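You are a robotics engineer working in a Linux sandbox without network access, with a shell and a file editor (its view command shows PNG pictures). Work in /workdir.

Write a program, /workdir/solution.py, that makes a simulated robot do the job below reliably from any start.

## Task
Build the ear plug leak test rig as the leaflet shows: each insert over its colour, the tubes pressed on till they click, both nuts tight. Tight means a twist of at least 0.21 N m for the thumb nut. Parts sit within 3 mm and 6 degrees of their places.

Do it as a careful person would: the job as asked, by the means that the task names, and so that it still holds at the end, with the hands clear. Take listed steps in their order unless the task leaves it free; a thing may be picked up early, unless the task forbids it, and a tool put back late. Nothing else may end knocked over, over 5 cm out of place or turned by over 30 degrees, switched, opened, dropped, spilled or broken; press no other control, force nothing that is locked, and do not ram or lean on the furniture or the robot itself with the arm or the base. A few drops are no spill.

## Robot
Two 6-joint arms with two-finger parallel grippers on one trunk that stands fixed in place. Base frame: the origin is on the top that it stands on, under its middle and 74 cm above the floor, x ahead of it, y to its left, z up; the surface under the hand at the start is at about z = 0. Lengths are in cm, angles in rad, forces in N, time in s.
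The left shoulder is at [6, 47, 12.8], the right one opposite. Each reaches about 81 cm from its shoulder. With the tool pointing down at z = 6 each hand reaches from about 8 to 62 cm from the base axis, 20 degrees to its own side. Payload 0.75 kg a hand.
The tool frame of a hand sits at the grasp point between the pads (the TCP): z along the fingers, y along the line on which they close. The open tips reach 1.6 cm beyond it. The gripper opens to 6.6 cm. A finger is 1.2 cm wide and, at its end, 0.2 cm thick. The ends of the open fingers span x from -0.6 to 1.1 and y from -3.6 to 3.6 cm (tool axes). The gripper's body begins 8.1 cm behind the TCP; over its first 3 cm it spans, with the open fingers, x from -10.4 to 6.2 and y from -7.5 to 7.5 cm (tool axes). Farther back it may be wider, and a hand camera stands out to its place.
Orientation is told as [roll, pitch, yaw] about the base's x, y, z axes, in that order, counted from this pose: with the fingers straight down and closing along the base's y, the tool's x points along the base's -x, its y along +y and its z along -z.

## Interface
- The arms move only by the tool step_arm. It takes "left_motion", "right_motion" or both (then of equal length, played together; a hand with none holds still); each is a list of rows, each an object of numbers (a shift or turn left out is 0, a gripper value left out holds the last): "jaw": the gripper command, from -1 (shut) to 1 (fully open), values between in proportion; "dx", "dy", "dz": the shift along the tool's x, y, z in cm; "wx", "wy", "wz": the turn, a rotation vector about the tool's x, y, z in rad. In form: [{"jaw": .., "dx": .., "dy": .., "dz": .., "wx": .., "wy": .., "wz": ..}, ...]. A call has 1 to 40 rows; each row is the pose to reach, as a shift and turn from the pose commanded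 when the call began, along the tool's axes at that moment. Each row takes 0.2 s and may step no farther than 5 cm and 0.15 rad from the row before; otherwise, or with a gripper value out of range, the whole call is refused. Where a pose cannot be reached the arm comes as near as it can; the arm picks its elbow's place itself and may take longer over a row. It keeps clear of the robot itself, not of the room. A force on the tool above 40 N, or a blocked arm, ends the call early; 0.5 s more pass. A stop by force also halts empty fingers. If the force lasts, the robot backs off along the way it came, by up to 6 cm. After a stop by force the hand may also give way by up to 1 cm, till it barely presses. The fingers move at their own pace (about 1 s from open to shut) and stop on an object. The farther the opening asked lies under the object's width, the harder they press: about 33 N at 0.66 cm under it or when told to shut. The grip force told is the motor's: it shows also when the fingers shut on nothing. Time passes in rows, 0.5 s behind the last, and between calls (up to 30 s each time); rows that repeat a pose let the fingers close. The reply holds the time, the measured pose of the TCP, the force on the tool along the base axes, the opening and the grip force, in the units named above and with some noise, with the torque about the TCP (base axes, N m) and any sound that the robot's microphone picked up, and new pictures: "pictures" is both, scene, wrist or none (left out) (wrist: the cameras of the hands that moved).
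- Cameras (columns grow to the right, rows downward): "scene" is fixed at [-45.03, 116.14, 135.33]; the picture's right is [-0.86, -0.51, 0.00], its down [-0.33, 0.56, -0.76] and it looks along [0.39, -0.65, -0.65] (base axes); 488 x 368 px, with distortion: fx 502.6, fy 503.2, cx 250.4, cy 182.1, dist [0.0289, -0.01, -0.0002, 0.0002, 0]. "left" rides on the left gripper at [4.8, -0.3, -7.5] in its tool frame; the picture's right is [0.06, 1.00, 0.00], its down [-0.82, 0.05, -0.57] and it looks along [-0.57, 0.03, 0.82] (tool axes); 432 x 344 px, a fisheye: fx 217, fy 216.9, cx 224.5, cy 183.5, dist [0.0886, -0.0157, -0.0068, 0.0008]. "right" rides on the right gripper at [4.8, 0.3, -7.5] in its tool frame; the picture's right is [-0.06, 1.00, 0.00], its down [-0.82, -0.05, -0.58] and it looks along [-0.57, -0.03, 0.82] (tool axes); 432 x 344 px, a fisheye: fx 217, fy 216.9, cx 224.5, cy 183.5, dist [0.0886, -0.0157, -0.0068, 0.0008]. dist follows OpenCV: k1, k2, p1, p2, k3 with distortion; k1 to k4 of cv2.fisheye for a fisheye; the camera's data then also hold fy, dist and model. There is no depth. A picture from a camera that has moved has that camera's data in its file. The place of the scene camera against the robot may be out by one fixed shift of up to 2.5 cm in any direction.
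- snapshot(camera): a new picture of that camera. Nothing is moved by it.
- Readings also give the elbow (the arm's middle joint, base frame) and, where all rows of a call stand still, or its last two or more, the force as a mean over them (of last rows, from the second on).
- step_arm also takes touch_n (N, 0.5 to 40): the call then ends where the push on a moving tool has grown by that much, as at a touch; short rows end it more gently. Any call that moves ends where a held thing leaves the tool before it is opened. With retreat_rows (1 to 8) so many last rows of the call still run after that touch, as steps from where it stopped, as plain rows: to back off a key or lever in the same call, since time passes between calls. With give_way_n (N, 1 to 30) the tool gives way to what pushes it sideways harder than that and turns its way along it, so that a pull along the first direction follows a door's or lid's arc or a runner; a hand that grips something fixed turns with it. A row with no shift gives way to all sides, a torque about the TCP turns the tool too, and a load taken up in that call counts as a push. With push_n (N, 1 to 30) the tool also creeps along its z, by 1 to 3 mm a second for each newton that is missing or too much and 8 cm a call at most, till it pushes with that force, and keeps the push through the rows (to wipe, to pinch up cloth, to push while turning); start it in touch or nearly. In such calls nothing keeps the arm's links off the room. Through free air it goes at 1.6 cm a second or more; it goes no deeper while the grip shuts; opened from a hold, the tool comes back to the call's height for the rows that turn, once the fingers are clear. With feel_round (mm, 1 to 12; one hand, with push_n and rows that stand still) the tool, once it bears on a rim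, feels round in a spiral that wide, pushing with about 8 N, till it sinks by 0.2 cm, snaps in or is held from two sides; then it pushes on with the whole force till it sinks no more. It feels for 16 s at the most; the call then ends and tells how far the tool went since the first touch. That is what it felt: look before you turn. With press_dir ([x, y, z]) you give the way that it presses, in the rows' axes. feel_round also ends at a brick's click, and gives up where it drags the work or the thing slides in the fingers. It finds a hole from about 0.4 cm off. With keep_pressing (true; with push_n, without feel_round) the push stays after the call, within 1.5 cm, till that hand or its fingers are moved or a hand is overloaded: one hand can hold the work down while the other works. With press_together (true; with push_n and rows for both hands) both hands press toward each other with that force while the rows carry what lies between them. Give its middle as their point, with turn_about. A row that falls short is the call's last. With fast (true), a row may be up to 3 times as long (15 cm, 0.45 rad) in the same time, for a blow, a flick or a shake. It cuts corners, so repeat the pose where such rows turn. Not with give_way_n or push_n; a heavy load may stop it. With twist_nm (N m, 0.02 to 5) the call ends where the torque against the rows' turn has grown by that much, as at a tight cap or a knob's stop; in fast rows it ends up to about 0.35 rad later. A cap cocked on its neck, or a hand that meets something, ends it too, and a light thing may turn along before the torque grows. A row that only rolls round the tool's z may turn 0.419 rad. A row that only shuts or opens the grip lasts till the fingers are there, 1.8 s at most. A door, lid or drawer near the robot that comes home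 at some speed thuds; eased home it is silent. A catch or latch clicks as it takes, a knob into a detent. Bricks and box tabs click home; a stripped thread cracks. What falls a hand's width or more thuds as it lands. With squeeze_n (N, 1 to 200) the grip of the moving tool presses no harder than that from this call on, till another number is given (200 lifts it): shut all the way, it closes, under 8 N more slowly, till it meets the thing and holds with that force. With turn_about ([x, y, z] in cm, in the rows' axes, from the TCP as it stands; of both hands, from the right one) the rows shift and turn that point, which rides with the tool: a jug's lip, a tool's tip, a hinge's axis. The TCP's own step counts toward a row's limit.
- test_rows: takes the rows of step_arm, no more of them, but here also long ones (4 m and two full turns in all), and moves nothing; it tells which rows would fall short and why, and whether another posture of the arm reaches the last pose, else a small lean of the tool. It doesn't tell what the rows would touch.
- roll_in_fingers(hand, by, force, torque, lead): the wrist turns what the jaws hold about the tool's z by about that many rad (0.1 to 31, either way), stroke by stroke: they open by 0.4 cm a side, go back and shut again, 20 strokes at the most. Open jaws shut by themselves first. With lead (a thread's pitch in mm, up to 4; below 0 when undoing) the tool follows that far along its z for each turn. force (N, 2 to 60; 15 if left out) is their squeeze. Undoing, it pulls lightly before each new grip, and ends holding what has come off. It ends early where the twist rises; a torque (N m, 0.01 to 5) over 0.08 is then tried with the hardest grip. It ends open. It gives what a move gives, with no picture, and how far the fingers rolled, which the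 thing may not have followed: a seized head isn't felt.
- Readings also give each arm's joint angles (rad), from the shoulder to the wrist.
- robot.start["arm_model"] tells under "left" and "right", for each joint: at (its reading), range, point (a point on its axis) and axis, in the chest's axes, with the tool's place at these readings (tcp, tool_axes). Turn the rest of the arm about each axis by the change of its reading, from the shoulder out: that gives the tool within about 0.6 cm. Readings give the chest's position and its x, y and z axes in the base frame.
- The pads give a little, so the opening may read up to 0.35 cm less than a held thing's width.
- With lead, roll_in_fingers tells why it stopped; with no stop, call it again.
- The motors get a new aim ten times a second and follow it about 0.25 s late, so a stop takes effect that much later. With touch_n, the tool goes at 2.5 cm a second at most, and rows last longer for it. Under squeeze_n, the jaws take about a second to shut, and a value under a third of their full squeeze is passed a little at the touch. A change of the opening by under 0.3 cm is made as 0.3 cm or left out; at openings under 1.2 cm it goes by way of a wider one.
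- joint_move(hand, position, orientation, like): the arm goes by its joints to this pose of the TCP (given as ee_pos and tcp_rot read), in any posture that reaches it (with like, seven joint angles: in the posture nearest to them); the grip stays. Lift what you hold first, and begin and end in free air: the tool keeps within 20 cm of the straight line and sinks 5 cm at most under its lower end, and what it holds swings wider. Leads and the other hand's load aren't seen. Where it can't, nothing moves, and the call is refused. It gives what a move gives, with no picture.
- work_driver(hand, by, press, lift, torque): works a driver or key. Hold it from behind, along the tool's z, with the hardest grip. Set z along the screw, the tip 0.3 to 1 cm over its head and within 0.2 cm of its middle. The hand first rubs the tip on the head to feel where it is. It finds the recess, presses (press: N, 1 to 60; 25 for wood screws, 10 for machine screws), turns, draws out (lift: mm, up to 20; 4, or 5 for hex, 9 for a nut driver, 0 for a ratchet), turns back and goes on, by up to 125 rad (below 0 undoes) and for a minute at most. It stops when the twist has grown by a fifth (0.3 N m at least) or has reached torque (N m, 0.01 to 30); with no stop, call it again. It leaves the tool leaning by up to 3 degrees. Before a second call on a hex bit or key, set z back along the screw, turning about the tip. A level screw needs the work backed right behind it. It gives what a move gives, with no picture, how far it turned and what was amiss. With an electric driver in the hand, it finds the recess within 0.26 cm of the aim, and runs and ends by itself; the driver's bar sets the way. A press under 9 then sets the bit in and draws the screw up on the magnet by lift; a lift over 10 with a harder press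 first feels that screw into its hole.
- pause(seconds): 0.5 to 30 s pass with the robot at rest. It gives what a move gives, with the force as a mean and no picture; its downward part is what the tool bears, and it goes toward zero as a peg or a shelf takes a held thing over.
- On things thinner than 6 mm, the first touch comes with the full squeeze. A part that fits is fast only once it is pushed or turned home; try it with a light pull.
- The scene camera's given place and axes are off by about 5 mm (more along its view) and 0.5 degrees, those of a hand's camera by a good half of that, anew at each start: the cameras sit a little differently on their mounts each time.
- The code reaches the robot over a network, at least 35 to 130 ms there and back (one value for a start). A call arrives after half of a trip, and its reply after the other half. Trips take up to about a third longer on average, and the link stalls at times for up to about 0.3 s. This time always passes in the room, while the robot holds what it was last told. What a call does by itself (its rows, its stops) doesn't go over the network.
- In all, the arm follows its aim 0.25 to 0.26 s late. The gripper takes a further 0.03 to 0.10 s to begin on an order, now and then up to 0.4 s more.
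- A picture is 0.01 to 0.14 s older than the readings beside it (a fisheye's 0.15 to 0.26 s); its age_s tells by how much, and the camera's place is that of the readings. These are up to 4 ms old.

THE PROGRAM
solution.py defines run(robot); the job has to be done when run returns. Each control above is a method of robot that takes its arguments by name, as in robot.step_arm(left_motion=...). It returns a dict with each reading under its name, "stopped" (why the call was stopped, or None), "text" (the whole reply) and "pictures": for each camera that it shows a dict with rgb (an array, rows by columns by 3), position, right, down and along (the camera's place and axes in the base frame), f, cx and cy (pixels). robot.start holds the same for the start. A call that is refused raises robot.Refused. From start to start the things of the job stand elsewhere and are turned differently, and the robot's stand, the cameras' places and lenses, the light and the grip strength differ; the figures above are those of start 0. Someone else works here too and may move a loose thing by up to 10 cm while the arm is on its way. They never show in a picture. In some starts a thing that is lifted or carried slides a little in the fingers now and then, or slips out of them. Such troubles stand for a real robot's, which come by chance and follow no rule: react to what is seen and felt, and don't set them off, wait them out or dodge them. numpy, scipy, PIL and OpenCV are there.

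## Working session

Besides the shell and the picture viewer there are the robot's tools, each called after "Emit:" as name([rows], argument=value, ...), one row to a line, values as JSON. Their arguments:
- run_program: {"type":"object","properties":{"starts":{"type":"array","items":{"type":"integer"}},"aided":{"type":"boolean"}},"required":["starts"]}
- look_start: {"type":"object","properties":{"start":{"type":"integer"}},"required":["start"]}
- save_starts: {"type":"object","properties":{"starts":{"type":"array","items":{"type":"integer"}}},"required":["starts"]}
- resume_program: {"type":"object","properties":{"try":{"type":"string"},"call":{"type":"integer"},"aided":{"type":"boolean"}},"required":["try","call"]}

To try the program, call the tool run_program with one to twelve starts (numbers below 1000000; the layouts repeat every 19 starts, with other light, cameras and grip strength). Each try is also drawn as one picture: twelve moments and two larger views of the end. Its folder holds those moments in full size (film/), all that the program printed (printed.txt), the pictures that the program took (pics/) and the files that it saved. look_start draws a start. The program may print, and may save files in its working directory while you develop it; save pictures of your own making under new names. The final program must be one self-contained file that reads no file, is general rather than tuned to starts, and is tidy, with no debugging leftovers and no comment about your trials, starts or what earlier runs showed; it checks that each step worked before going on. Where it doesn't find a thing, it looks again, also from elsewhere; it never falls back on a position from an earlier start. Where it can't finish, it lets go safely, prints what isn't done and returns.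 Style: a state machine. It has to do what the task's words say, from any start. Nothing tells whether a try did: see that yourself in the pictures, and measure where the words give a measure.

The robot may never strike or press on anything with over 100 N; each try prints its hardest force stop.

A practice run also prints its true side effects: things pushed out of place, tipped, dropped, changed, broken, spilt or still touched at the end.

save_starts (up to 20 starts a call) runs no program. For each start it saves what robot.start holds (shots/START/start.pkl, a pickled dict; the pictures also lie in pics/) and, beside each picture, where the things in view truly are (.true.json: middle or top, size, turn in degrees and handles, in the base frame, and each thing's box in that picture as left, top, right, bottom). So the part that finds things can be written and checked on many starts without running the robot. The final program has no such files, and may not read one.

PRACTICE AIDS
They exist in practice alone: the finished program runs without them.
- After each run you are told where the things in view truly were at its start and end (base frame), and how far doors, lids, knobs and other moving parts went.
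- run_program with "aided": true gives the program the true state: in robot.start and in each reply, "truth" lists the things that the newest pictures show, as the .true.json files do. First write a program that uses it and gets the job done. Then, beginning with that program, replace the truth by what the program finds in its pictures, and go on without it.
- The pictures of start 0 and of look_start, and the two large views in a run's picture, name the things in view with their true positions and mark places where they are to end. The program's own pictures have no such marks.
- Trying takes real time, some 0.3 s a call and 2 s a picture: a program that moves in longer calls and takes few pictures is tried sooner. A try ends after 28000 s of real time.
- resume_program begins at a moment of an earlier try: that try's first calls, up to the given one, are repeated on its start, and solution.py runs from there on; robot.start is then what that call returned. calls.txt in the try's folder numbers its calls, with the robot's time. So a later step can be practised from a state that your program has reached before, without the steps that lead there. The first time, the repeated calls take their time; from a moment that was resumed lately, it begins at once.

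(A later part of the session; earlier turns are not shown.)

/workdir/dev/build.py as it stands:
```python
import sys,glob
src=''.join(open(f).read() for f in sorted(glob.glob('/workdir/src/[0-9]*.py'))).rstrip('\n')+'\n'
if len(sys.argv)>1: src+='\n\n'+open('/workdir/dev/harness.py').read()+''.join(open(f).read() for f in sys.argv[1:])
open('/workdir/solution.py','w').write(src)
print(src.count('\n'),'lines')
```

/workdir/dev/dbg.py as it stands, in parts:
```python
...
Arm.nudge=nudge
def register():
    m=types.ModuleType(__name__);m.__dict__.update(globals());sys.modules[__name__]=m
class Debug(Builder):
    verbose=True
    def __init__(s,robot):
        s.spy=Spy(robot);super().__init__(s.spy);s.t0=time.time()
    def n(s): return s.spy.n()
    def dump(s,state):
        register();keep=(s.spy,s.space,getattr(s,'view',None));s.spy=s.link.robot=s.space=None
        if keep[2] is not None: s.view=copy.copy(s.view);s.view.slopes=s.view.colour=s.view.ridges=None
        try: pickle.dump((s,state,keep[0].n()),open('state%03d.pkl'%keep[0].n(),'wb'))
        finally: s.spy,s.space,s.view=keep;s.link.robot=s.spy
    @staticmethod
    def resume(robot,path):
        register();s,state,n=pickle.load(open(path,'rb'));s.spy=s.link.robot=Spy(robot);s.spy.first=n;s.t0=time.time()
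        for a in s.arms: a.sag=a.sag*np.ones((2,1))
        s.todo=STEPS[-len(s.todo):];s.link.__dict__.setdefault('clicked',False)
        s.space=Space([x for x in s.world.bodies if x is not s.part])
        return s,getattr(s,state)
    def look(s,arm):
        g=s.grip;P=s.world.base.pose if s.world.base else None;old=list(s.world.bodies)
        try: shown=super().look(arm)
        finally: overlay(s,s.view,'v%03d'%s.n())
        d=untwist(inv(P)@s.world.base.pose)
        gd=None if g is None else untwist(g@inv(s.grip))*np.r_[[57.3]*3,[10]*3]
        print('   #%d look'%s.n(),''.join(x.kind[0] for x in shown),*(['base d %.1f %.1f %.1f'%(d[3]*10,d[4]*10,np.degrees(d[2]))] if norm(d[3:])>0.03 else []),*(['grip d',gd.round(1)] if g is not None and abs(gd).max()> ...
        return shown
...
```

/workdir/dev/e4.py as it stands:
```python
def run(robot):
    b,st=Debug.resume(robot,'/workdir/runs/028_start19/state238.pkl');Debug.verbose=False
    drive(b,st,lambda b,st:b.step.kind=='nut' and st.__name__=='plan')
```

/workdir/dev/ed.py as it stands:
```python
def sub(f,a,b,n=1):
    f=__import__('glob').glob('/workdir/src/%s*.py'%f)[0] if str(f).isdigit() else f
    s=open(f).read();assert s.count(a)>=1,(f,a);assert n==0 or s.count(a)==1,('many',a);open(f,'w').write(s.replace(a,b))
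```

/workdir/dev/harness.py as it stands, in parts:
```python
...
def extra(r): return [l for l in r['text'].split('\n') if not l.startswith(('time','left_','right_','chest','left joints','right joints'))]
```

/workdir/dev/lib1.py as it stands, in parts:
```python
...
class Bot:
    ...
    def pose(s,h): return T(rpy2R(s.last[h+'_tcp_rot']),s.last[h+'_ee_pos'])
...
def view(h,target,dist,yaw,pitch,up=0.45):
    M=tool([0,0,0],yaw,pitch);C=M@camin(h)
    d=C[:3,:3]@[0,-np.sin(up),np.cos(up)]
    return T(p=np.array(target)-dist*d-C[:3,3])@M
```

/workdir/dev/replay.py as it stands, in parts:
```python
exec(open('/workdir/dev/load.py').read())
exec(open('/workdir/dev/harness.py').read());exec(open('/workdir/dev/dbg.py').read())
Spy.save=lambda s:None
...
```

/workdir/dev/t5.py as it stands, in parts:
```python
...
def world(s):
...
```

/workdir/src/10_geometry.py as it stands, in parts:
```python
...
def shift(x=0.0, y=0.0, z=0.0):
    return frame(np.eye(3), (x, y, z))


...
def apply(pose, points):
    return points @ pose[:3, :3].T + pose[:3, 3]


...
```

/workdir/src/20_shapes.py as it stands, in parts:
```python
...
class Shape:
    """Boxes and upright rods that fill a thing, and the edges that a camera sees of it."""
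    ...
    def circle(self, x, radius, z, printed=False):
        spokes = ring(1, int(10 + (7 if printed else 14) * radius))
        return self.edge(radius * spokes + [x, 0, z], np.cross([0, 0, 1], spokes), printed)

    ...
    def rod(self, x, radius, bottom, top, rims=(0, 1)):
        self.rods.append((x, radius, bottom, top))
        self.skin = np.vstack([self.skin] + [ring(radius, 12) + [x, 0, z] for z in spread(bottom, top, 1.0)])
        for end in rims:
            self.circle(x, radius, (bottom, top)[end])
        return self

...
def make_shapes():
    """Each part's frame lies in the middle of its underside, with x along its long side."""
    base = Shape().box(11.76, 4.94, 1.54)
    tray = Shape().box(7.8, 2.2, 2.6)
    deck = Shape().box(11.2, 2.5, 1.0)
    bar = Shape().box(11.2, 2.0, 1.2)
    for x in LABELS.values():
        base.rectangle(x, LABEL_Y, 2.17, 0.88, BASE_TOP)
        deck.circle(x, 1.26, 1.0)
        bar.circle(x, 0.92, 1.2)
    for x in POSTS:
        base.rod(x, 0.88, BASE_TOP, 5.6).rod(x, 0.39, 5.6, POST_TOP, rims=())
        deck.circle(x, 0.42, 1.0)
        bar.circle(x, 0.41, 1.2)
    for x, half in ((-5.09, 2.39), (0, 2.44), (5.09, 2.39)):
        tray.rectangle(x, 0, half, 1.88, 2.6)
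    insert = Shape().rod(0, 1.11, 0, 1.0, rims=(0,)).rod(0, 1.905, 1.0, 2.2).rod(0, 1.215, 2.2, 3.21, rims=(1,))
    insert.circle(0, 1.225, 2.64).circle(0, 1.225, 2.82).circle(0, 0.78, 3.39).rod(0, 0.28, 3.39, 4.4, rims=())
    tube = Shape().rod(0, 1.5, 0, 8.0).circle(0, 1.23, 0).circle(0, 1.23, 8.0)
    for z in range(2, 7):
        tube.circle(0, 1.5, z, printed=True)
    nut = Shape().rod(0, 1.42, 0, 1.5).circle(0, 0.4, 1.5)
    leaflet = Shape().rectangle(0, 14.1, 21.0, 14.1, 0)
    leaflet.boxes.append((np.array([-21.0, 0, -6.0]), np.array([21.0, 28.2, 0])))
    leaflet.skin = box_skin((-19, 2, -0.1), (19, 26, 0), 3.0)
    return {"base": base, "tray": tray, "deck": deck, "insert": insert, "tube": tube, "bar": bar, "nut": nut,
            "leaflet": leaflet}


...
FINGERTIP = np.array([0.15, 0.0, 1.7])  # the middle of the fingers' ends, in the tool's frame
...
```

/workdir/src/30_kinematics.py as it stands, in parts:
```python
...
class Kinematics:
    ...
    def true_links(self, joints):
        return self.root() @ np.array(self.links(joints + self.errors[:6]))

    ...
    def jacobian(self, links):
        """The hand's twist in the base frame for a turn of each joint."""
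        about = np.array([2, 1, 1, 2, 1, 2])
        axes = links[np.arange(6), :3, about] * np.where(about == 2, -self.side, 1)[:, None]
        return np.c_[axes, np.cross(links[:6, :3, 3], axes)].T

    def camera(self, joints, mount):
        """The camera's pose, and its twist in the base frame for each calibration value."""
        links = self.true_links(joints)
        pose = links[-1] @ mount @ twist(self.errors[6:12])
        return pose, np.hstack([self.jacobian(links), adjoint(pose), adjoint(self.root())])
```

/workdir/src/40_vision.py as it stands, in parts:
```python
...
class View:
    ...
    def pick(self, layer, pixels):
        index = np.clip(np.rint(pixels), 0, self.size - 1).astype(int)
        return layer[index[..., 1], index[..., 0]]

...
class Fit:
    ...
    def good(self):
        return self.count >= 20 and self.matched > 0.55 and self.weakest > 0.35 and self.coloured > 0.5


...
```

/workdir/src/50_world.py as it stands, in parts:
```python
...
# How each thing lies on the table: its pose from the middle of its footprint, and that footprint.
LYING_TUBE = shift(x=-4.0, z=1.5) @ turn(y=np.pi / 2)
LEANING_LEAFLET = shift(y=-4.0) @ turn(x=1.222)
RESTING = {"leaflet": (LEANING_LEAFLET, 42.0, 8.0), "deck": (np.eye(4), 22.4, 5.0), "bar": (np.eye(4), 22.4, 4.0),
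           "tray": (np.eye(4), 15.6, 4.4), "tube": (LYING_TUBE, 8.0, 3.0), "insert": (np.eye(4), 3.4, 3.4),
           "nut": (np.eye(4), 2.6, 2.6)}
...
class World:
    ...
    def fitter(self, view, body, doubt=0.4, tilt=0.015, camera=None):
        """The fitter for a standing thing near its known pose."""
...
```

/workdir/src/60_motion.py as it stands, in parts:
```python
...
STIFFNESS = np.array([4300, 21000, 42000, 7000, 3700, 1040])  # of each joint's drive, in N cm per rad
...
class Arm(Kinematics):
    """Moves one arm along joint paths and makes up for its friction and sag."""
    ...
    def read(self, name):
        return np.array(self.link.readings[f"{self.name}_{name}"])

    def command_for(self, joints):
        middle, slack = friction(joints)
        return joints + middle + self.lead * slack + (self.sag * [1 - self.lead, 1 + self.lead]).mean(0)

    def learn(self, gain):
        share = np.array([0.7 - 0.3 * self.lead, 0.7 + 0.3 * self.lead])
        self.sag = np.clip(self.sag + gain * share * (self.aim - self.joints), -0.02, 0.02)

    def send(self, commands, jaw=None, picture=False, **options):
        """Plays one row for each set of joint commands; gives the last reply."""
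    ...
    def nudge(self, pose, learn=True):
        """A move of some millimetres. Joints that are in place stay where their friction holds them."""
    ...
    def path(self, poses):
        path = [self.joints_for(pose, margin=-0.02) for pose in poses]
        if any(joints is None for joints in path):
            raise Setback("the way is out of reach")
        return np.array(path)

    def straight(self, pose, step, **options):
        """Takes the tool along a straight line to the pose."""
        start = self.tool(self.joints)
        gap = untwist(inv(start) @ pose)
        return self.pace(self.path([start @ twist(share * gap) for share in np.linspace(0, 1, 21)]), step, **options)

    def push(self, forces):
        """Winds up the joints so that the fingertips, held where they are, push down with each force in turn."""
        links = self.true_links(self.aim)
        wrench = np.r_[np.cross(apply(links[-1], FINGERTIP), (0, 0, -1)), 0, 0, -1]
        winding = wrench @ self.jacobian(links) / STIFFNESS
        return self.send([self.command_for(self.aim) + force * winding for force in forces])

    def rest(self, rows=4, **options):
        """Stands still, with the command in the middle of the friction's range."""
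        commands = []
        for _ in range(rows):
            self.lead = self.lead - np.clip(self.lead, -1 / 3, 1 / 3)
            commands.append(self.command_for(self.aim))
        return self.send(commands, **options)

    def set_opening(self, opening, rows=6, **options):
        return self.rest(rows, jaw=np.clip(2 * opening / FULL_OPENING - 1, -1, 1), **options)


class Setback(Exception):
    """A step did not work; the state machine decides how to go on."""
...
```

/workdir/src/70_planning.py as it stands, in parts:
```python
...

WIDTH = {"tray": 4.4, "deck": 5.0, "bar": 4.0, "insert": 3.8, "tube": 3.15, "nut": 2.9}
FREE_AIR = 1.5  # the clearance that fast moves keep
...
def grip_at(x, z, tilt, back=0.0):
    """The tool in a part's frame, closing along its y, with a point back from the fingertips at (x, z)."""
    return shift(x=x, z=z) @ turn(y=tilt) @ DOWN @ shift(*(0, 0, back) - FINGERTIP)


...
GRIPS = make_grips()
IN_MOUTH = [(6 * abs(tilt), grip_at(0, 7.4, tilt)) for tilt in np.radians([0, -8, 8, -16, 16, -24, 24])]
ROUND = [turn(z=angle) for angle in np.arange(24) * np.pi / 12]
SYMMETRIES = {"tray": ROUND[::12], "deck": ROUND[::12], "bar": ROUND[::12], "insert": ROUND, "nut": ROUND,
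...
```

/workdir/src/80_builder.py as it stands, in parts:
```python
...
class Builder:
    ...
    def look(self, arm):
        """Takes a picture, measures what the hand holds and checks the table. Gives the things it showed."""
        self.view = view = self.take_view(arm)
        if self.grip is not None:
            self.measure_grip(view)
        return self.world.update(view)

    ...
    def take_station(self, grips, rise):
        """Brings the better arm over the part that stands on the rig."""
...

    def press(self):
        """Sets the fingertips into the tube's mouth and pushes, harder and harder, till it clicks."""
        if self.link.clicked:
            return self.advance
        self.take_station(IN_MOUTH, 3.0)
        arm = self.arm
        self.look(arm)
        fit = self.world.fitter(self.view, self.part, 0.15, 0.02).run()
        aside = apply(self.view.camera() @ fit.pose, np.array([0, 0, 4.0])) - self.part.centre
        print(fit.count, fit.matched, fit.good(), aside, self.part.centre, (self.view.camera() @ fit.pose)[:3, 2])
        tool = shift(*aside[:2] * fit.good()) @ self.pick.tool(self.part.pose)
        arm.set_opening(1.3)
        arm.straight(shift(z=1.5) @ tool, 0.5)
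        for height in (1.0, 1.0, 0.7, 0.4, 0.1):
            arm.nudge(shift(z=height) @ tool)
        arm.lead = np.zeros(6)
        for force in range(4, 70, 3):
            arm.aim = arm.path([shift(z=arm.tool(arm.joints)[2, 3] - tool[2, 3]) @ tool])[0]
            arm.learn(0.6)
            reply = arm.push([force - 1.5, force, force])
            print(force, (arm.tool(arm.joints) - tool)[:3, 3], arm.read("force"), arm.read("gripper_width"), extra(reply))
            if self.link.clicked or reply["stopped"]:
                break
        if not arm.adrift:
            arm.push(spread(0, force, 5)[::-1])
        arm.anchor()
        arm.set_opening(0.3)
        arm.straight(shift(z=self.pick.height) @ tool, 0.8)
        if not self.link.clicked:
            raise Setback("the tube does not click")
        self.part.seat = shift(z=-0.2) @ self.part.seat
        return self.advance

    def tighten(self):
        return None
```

View /workdir/dev/m.png

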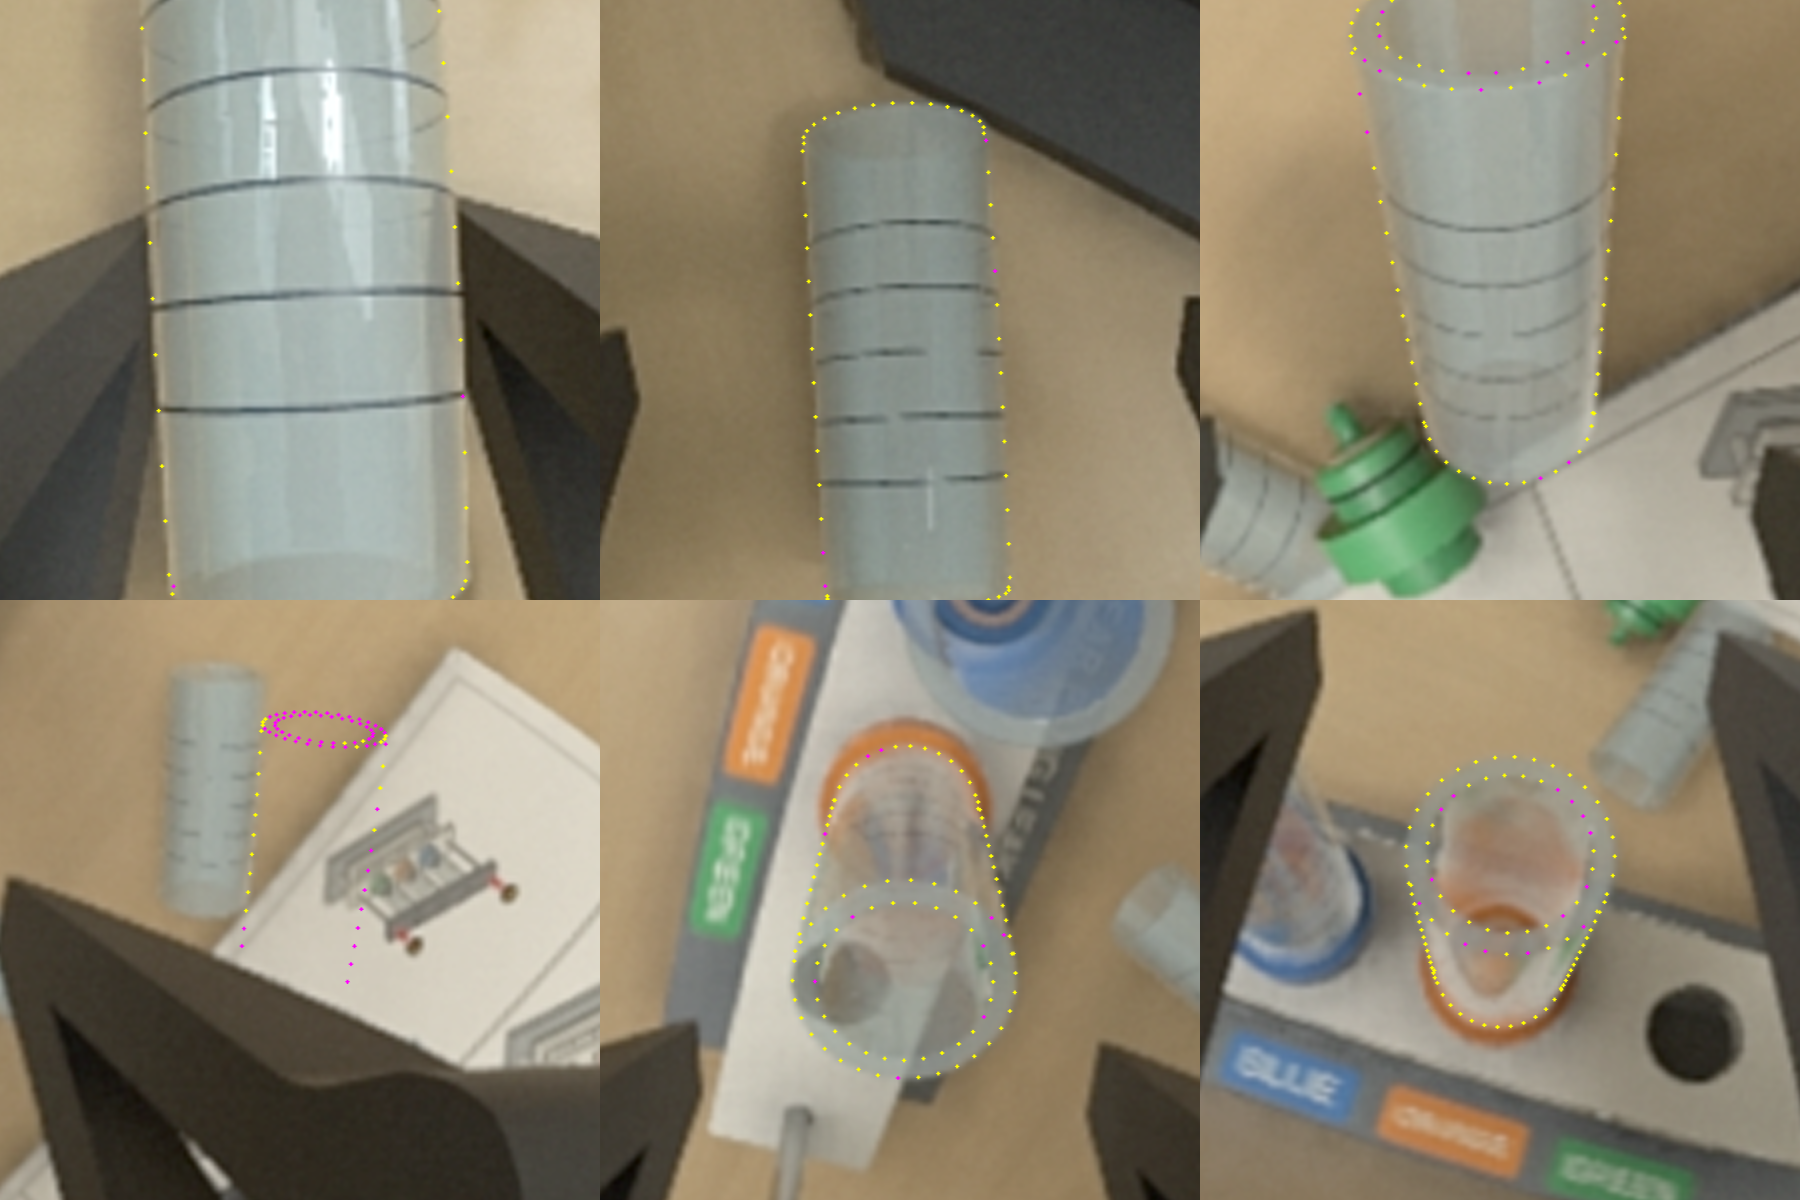

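```bash
cd /workdir && python - <<'EOF'
exec(open('dev/ed.py').read())
sub(20,'Shape().rod(0, 1.5, 0, 8.0).circle(0, 1.23, 0).circle(0, 1.23, 8.0)','Shape().rod(0, 1.59, 0, 8.0).circle(0, 1.25, 0).circle(0, 1.25, 8.0)')
sub(20,'tube.circle(0, 1.5, z, printed=True)','tube.circle(0, 1.57, z, printed=True)')
sub(50,'shift(x=-4.0, z=1.5)','shift(x=-4.0, z=1.55)')
sub(50,'(LYING_TUBE, 8.0, 3.0)','(LYING_TUBE, 8.0, 3.2)')
sub(70,'"tube": 3.15','"tube": 3.2')
sub(70,'''IN_MOUTH = [(6 * abs(tilt), grip_at(0, 7.4, tilt)) for tilt in np.radians([0, -8, 8, -16, 16, -24, 24])]
''','''ON_RIM = [(6 * abs(tilt), grip_at(-0.45 * np.sign(tilt), 8.0 + 0.55 * abs(np.sin(tilt)), tilt))
          for tilt in np.radians([0, -8, 8, -16, 16, -24, 24])]
''')
s=open('src/80_builder.py').read()
a=s.index('    def press(self):');b=s.index('    def tighten')
s=s[:a]+'''    def press(self):
        """Sets both fingertips on the tube's rim and pushes, harder and harder, till it clicks."""
        if self.link.clicked:
            return self.advance
        self.take_station(ON_RIM, 3.0)
        arm = self.arm
        self.look(arm)
        fit = self.world.fitter(self.view, self.part, 0.12, 0.015).run()
        aside = apply(self.view.camera() @ fit.pose, np.array([0, 0, 5.0])) - self.part.centre
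        print(fit.count, fit.matched, fit.good(), aside, self.part.centre, (self.view.camera() @ fit.pose)[:3, 2])
        tool = shift(*aside[:2] * fit.good()) @ self.pick.tool(self.part.pose)
        arm.set_opening(2.55)
        arm.straight(shift(z=1.0) @ tool, 0.5)
        for height in (0.5, 0.3, 0.3):
            arm.nudge(shift(z=height) @ tool)
        force = 0
        while force < 60 and not (self.link.clicked or arm.adrift):
            arm.push(tool, force, force := force + 3)
        while force > 0 and not arm.adrift:
            arm.push(tool, force, force := max(force - 6, 0))
        arm.nudge(shift(z=0.3) @ arm.tool(arm.joints))
        arm.straight(shift(z=self.pick.height) @ tool, 0.8)
        if not self.link.clicked:
            raise Setback("the tube does not click")
        self.part.seat = shift(z=-0.2) @ self.part.seat
        return self.advance

'''+s[b:]
open('src/80_builder.py','w').write(s)
s=open('src/60_motion.py').read()
a=s.index('    def push(self');b=s.index('    def rest(')
s=s[:a]+'''    def push(self, pose, before, force):
        """Winds up the joints to push down with the force, and steers the tool back to the upright line through the pose."""
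        self.aim = self.path([shift(z=self.tool(self.joints)[2, 3] - pose[2, 3]) @ pose])[0]
        self.lead = np.zeros(6)
        self.learn(0.6)
        links = self.true_links(self.aim)
        wrench = np.r_[np.cross(apply(links[-1], FINGERTIP), (0, 0, -1)), 0, 0, -1]
        winding = wrench @ self.jacobian(links) / STIFFNESS
        return self.send([self.command_for(self.aim) + now * winding for now in ((before + force) / 2, force, force)])

'''+s[b:]
open('src/60_motion.py','w').write(s)
sub('dev/dbg.py','def register():','''_push=Arm.push
def push(a,pose,f0,f):
    r=_push(a,pose,f0,f)
    if Debug.pushes or extra(r): print('   push',f,((a.tool(a.joints)-pose)[:3,3]*10).round(1),a.read('force'),a.read('gripper_width'),*extra(r))
    return r
Arm.push=push
def register():''')
sub('dev/dbg.py','    verbose=True\n','    verbose=True;pushes=True\n')
EOF
python dev/build.py dev/dbg.py dev/e4.py
```

```text
1568 lines
```

Emit:
resume_program(try="028_start19", call=238)

```text
start 19: the program ran to its end; ended at 781 s after 77 calls; force stops 0; side effects: none; picture: runs/032_start19/film.png
truly, at the start (base frame, cm): leak rig base middle [32.3, -1.0, 9.5], turned -80.0 degrees; drip tray middle [17.8, 3.5, 1.3], turned -78.0 degrees; deck plate middle [35.0, 16.0, 0.5], turned 0.0 degrees; canal insert middle [6.1, -7.5, 2.2], turned -169.0 degrees; canal insert middle [27.0, -17.4, 2.2], turned -14.0 degrees; canal insert middle [36.4, 26.8, 2.2], turned -58.0 degrees; clamp bar middle [41.6, -35.2, 0.6], turned 74.0 degrees; water tube middle [45.5, 7.4, 1.5], turned 37.0 degrees; water tube middle [45.1, -2.0, 1.5], turned -97.0 degrees; water tube middle [17.5, -37.2, 1.5], turned 165.0 degrees; thumb nut middle [29.2, 24.5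, 0.8], turned 117.0 degrees; thumb nut middle [12.8, 17.3, 0.8], turned -146.0 degrees; teal swim shirt middle [33.3, 62.0, 3.0], its own corners (two of the hem, then the upper outer ends) [[25.6, 64.1, 0.2], [32.2, 59.1, 0.5], [32.1, 53.4, 0.1], [27.8, 70.9, 0.1]], the middle of its top edge [43.2, 59.5, 0.9], 18% lying open
truly, at the end (base frame, cm): leak rig base middle [32.3, -1.0, 9.5], turned -80.0 degrees; drip tray middle [32.2, -1.2, 2.9], turned -80.0 degrees; deck plate middle [32.2, -1.0, 6.1], turned 100.0 degrees; canal insert middle [31.3, 4.1, 7.8], turned 162.0 degrees; canal insert middle [32.3, -1.0, 7.8], turned -2.0 degrees; canal insert middle [33.1, -6.1, 7.8], turned -99.0 degrees; clamp bar middle [41.6, -35.2, 0.6], turned 74.0 degrees; water tube middle [32.3, -1.0, 11.8], turned -65.0 degrees; water tube middle [45.1, -2.0, 1.5], turned -97.0 degrees; water tube middle [31.3, 4.1, 11.8], turned -139.0 degrees; thumb nut middle [29.2, 24.5, 0.8], turned 117.0 degrees; thumb nut middle [12.8, 17.3, 0.8], turned -146.0 degrees; leak rig leaflet middle [60.4, -4.0, 13.3], turned -90.0 degrees
 push 18 [-0.5  0.1 -1.9] [-3.4  3.5 13.1] 2.55
   push 21 [-0.5 -0.  -1.8] [-4.7  7.8 14.6] 2.55
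   push 24 [-0.  -0.3 -1.7] [-0.9  1.7 22.9] 2.55
   push 27 [-0.6  0.1 -1.6] [-1.8  4.7 20. ] 2.55
   push 30 [-0.8  0.4 -1.9] [-3.7  8.5 19.9] 2.55
   push 33 [-0.7  0.2 -2. ] [ 0.1  1.2 27.7] 2.55
   push 36 [-0.4 -0.4 -2.6] [-4.5  7.1 28.1] 2.55 heard: snap
   push 30 [-0.5 -0.3 -2.9] [ 0.3 -1.7 30.5] 2.55
   push 24 [-0.2 -0.1 -2.9] [-0.5  0.2 23.4] 2.55
   push 18 [-0.1 -0.1 -2.9] [ 1.4 -3.4 20.8] 2.55
   push 12 [ 0.  -0.1 -2.9] [-2.5  2.6  9.1] 2.55
   push 6 [ 0.1 -0.1 -2.9] [-2.8  3.3 -0.4] 2.55
   push 0 [ 0.5 -0.2 -2.8] [ 0.2 -0.2  0.9] 2.55
#266 t685/41 advance tube at x = -5.2
#266 t685/41 plan tube at x = 0.0
    left [45.61  7.46  1.5 ] cost 1.1 2.7 tilt 58 h 5.5 6.4 
#266 t685/42 approach tube at x = 0.0
   #269 look bltt
#269 t694/48 grasp tube at x = 0.0
   #277 look blt
#277 t712/60 carry tube at x = 0.0
   #279 look ln miss [[-1.16, -1.52, 6.1]] Fz -0.7
   #281 look ln miss [[0.42, -0.34, 6.9]] Fz 1.5
#281 t725/72 seat tube at x = 0.0
   #290 look ltn miss [[-0.08, 0.48, 0.4]] Fz -1.2
#291 t738/83 release tube at x = 0.0
   #294 look blt
#294 t745/88 press tube at x = 0.0
   #296 look blt
147 0.673469387755102 True [-0.06  0.09  0.88] [32.44 -1.03 12.  ] [-0.    0.01  1.  ]
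   push 3 [-0.   1.   6.1] [-2.4  4.1 -1.7] 2.55
   push 6 [-0.3  1.5  6. ] [-1.6  3.3 -0.2] 2.55
   push 9 [-0.3  1.6 -1. ] [-5.5 10.6 -4.7] 2.55
   push 12 [ 0.7 -0.6 -2. ] [ 5.1 -8.5 17.7] 2.55
   push 15 [ 0.4 -0.1 -1.5] [ 3.5 -7.  20.1] 2.55
   push 18 [ 0.2  1.  -1.9] [ 3.4 -7.3 22.4] 2.55
   push 21 [-0.8  2.  -2.2] [ 1.1 -0.8 19.7] 2.55
   push 24 [-0.3  1.3 -2.6] [-3.9  8.  15.1] 2.55 heard: snap
   push 18 [ 0.4  0.5 -3.1] [-2.9  6.  13.9] 2.55
   push 12 [ 0.5  0.5 -3. ] [-2.5  5.2  8.4] 2.55
   push 6 [ 1.  -1.  -2.5] [-0.7  2.8  6.3] 2.55
   push 0 [ 1.5 -2.7  0.6] [-2.6  8.1 -3.9] 2.55
#315 t781/114 advance tube at x = 0.0
#315 t781/114 plan tube at x = 5.2
Traceback (most recent call last):
  File "solution.py", line 1562, in drive
    st=state;state=state()
                   ~~~~~^^
  File "solution.py", line 1310, in plan
    self.pick, self.drop, self.spot = self.space.relay(step.kind, picks, drops)
                                      ~~~~~~~~~~~~~~~~^^^^^^^^^^^^^^^^^^^^^^^^^
  File "solution.py", line 1093, in relay
    raise Setback("no grip reaches the part" if drops else "no grip reaches its place")
<run_path>.Setback: no grip reaches the part
```

```bash
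cd /workdir && ls && wc -l src/*.py && cat src/10_geometry.py src/20_shapes.py
```

```text
__pycache__
dev
pics
runs
shots
solution.py
src
start0
   96 src/10_geometry.py
  147 src/20_shapes.py
   88 src/30_kinematics.py
  216 src/40_vision.py
  236 src/50_world.py
  177 src/60_motion.py
  201 src/70_planning.py
  324 src/80_builder.py
 1485 total
"""Builds the ear plug leak test rig: tray, deck, inserts, tubes, clamp bar, thumb nuts.

The hand cameras fit outline models of the parts; the same fits calibrate both arms. Every part
goes through one state machine: find, plan, grasp, carry, seat, release, check.
Lengths are in cm, angles in rad, forces in N. Poses are 4 x 4 matrices in the base frame.
"""
import copy
import itertools
import re
from dataclasses import dataclass, field
from typing import NamedTuple

import cv2
import numpy as np
from scipy.ndimage import map_coordinates
from scipy.sparse.csgraph import dijkstra
from scipy.spatial.transform import Rotation


# ---------------------------------------------------------------------------------- geometry

def rot(vector):
    return cv2.Rodrigues(np.asarray(vector, float))[0]


def frame(rotation, position=(0, 0, 0)):
    pose = np.eye(4)
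    pose[:3, :3], pose[:3, 3] = rotation, position
    return pose


def shift(x=0.0, y=0.0, z=0.0):
    return frame(np.eye(3), (x, y, z))


def turn(x=0.0, y=0.0, z=0.0):
    return frame(rot((x, y, z)))


def inv(pose):
    return frame(pose[:3, :3].T, -pose[:3, :3].T @ pose[:3, 3])


def apply(pose, points):
    return points @ pose[:3, :3].T + pose[:3, 3]


def twist(six):
    """The pose for a rotation vector followed by a position."""
    return frame(rot(six[:3]), six[3:])


def untwist(pose):
    return np.r_[Rotation.from_matrix(pose[:3, :3]).as_rotvec(), pose[:3, 3]]


def adjoint(pose):
    """Carries small twists from the frame of a pose to the frame that it is given in."""
    x, y, z = pose[:3, 3]
    out = np.zeros((6, 6))
    out[:3, :3] = out[3:, 3:] = pose[:3, :3]
    out[3:, :3] = np.array([[0, -z, y], [z, 0, -x], [-y, x, 0]]) @ pose[:3, :3]
    return out


def norm(vectors):
    return np.linalg.norm(vectors, axis=-1)


def unit(vectors):
    return vectors / (norm(vectors)[..., None] + 1e-12)


def spread(low, high, step):
    return np.linspace(low, high, int(np.ceil((high - low) / step)) + 1)


def box_skin(low, high, step):
    """Points on the faces of a box."""
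    grid = np.stack(np.meshgrid(*[spread(a, b, step) for a, b in zip(low, high)]), -1).reshape(-1, 3)
    return grid[(np.isclose(grid, low) | np.isclose(grid, high)).any(1)]


def ring(radius, count):
    angle = np.arange(count) * 2 * np.pi / count
    return radius * np.c_[np.cos(angle), np.sin(angle), 0 * angle]


DOWN = turn(y=np.pi)


def pointing_down(position, yaw=0.0, pitch=0.0):
    """A tool pose. At yaw 0 the camera looks along x; a pitch swings the fingers that way too."""
    return shift(*position) @ turn(z=yaw) @ turn(y=-pitch) @ DOWN


# ------------------------------------------------------------------------------------ shapes

class Shape:
    """Boxes and upright rods that fill a thing, and the edges that a camera sees of it."""

    def __init__(self):
        self.boxes, self.rods = [], []
        self.points, self.tangents = np.zeros((0, 3)), np.zeros((0, 3))
        self.printed = np.zeros(0, bool)  # a thin dark line, not the border between two faces
        self.skin = np.zeros((0, 3))

    def edge(self, points, tangents, printed=False):
        self.points = np.vstack([self.points, points])
        self.printed = np.r_[self.printed, np.full(len(points), printed)]
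        self.tangents = np.vstack([self.tangents, np.broadcast_to(tangents, points.shape)])
        return self

    def rectangle(self, x, y, half_x, half_y, z):
        for side in (-1, 1):
            along, across = spread(0.3 - half_x, half_x - 0.3, 0.8), spread(0.3 - half_y, half_y - 0.3, 0.6)
            self.edge(np.outer(along, [1, 0, 0]) + [x, y + side * half_y, z], [1, 0, 0])
            self.edge(np.outer(across, [0, 1, 0]) + [x + side * half_x, y, z], [0, 1, 0])
        return self

    def circle(self, x, radius, z, printed=False):
        spokes = ring(1, int(10 + (7 if printed else 14) * radius))
        return self.edge(radius * spokes + [x, 0, z], np.cross([0, 0, 1], spokes), printed)

    def box(self, half_x, half_y, top):
        low, high = np.array([-half_x, -half_y, 0]), np.array([half_x, half_y, top])
        self.boxes.append((low, high))
        self.skin = np.vstack([self.skin, box_skin(low, high, 1.0)])
        return self.rectangle(0, 0, half_x, half_y, 0).rectangle(0, 0, half_x, half_y, top)

    def rod(self, x, radius, bottom, top, rims=(0, 1)):
        self.rods.append((x, radius, bottom, top))
        self.skin = np.vstack([self.skin] + [ring(radius, 12) + [x, 0, z] for z in spread(bottom, top, 1.0)])
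        for end in rims:
            self.circle(x, radius, (bottom, top)[end])
        return self

    def outline(self, eye):
        """Edge points and their directions, with the flanks of the rods as seen from the eye."""
        points = [self.points]
        for x, radius, bottom, top in self.rods:
            bearing = np.arctan2(eye[1], eye[0] - x)
            opening = np.arccos(radius / max(np.hypot(eye[0] - x, eye[1]), radius))
            heights = np.outer(spread(bottom + 0.2, top - 0.2, 0.6), [0, 0, 1])
            for angle in (bearing - opening, bearing + opening):
                points.append(heights + [x + radius * np.cos(angle), radius * np.sin(angle), 0])
        points = np.vstack(points)
        flanks = len(points) - len(self.points)
        return points, np.vstack([self.tangents, np.tile([0, 0, 1], (flanks, 1))]), np.pad(self.printed, (0, flanks))

    def hides(self, eye, points, grow=-0.04):
        """Which of the points the thing covers, seen from the eye."""
        rays = points - eye
        rays = np.where(abs(rays) < 1e-9, 1e-9, rays)
        hidden = np.zeros(len(points), bool)
        for low, high in self.boxes:
            a, b = (low - grow - eye) / rays, (high + grow - eye) / rays
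            hidden |= np.maximum(np.minimum(a, b).max(1), 0) < np.minimum(np.maximum(a, b).min(1), 1)
        for x, radius, bottom, top in self.rods:
            origin, square = eye[:2] - [x, 0], (rays[:, :2] ** 2).sum(1)
            middle = -rays[:, :2] @ origin / square
            half = np.sqrt(np.maximum(middle ** 2 - (origin @ origin - (radius + grow) ** 2) / square, 0))
            a, b = (bottom - grow - eye[2]) / rays[:, 2], (top + grow - eye[2]) / rays[:, 2]
            enter, leave = np.maximum(middle - half, np.minimum(a, b)), np.minimum(middle + half, np.maximum(a, b))
            hidden |= np.maximum(enter, 0) < np.minimum(leave, 1)
        return hidden

    def distance(self, points):
        """Signed distance of each point from the thing."""
        excess = [abs(points - (low + high) / 2) - (high - low) / 2 for low, high in self.boxes]
        excess += [np.c_[np.hypot(points[:, 0] - x, points[:, 1]) - radius,
                         abs(points[:, 2] - (bottom + top) / 2) - (top - bottom) / 2]
                   for x, radius, bottom, top in self.rods]
        return np.min([norm(np.maximum(e, 0)) + np.minimum(e.max(1), 0) for e in excess], axis=0)


POSTS = (-9.8, 9.8)
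POST_TOP, THREAD_END = 19.0, 16.6
LABELS = {"blue": -5.2, "orange": 0.0, "green": 5.2}
LABEL_Y, BASE_TOP = -3.94, 1.6


def make_shapes():
    """Each part's frame lies in the middle of its underside, with x along its long side."""
    base = Shape().box(11.76, 4.94, 1.54)
    tray = Shape().box(7.8, 2.2, 2.6)
    deck = Shape().box(11.2, 2.5, 1.0)
    bar = Shape().box(11.2, 2.0, 1.2)
    for x in LABELS.values():
        base.rectangle(x, LABEL_Y, 2.17, 0.88, BASE_TOP)
        deck.circle(x, 1.26, 1.0)
        bar.circle(x, 0.92, 1.2)
    for x in POSTS:
        base.rod(x, 0.88, BASE_TOP, 5.6).rod(x, 0.39, 5.6, POST_TOP, rims=())
        deck.circle(x, 0.42, 1.0)
        bar.circle(x, 0.41, 1.2)
    for x, half in ((-5.09, 2.39), (0, 2.44), (5.09, 2.39)):
        tray.rectangle(x, 0, half, 1.88, 2.6)
    insert = Shape().rod(0, 1.11, 0, 1.0, rims=(0,)).rod(0, 1.905, 1.0, 2.2).rod(0, 1.215, 2.2, 3.21, rims=(1,))
    insert.circle(0, 1.225, 2.64).circle(0, 1.225, 2.82).circle(0, 0.78, 3.39).rod(0, 0.28, 3.39, 4.4, rims=())
    tube = Shape().rod(0, 1.59, 0, 8.0).circle(0, 1.25, 0).circle(0, 1.25, 8.0)
    for z in range(2, 7):
        tube.circle(0, 1.57, z, printed=True)
    nut = Shape().rod(0, 1.42, 0, 1.5).circle(0, 0.4, 1.5)
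    leaflet = Shape().rectangle(0, 14.1, 21.0, 14.1, 0)
    leaflet.boxes.append((np.array([-21.0, 0, -6.0]), np.array([21.0, 28.2, 0])))
    leaflet.skin = box_skin((-19, 2, -0.1), (19, 26, 0), 3.0)
    return {"base": base, "tray": tray, "deck": deck, "insert": insert, "tube": tube, "bar": bar, "nut": nut,
            "leaflet": leaflet}


SHAPES = make_shapes()

FINGERTIP = np.array([0.15, 0.0, 1.7])  # the middle of the fingers' ends, in the tool's frame
# Cross sections of a finger along the tool's z: z, x from, x to, y from, y to (y from the pad).
FINGER = np.array([[1.7, -0.4, 0.7, 0.0, 0.22], [0.0, -0.95, 1.1, 0.12, 0.87], [-2.0, -1.5, 1.62, 0.25, 1.52],
                   [-4.0, -2.15, 2.1, 0.4, 2.2], [-5.3, -2.55, 2.9, 0.45, 2.65], [-6.4, -2.1, 2.1, 0.5, 2.6],
                   [-8.1, -1.9, 2.0, 0.5, 2.65]])
# The rest of the hand: rail, motor, bracket and its box, camera, wrist.
HAND_BOXES = [((-3.6, -7.5, -10.6), (2.7, 7.5, -8.1)), ((-4.0, -3.2, -13.6), (2.0, 3.2, -10.6)),
              ((-7.0, -2.0, -13.5), (-4.0, 2.0, -10.8)), ((-11.2, -2.7, -13.5), (-7.0, 2.7, -9.6)),
              ((2.7, -1.0, -9.2), (6.2, 1.0, -6.9)), ((-3.6, -3.6, -22.0), (3.6, 3.6, -13.6))]
HAND_SKIN = np.vstack([box_skin(low, high, 1.3) for low, high in HAND_BOXES])


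def finger_sections():
    """Points round each cross section of one finger, from the tip back."""
    sections = []
    for z in spread(FINGER[-1, 0], FINGER[0, 0], 0.7)[::-1]:
        x0, x1, y0, y1 = (np.interp(-z, -FINGER[:, 0], FINGER[:, k]) for k in range(1, 5))
        sections.append([(x, y, z) for x in np.linspace(x0, x1, 5) for y in (y0, y1)])
    return np.array(sections)


FINGER_SECTIONS = finger_sections()


def fingers(opening):
    """The sections of both fingers in the tool's frame."""
    one = FINGER_SECTIONS + [0, opening / 2, 0]
    return np.array([one, one * [1, -1, 1]])
```

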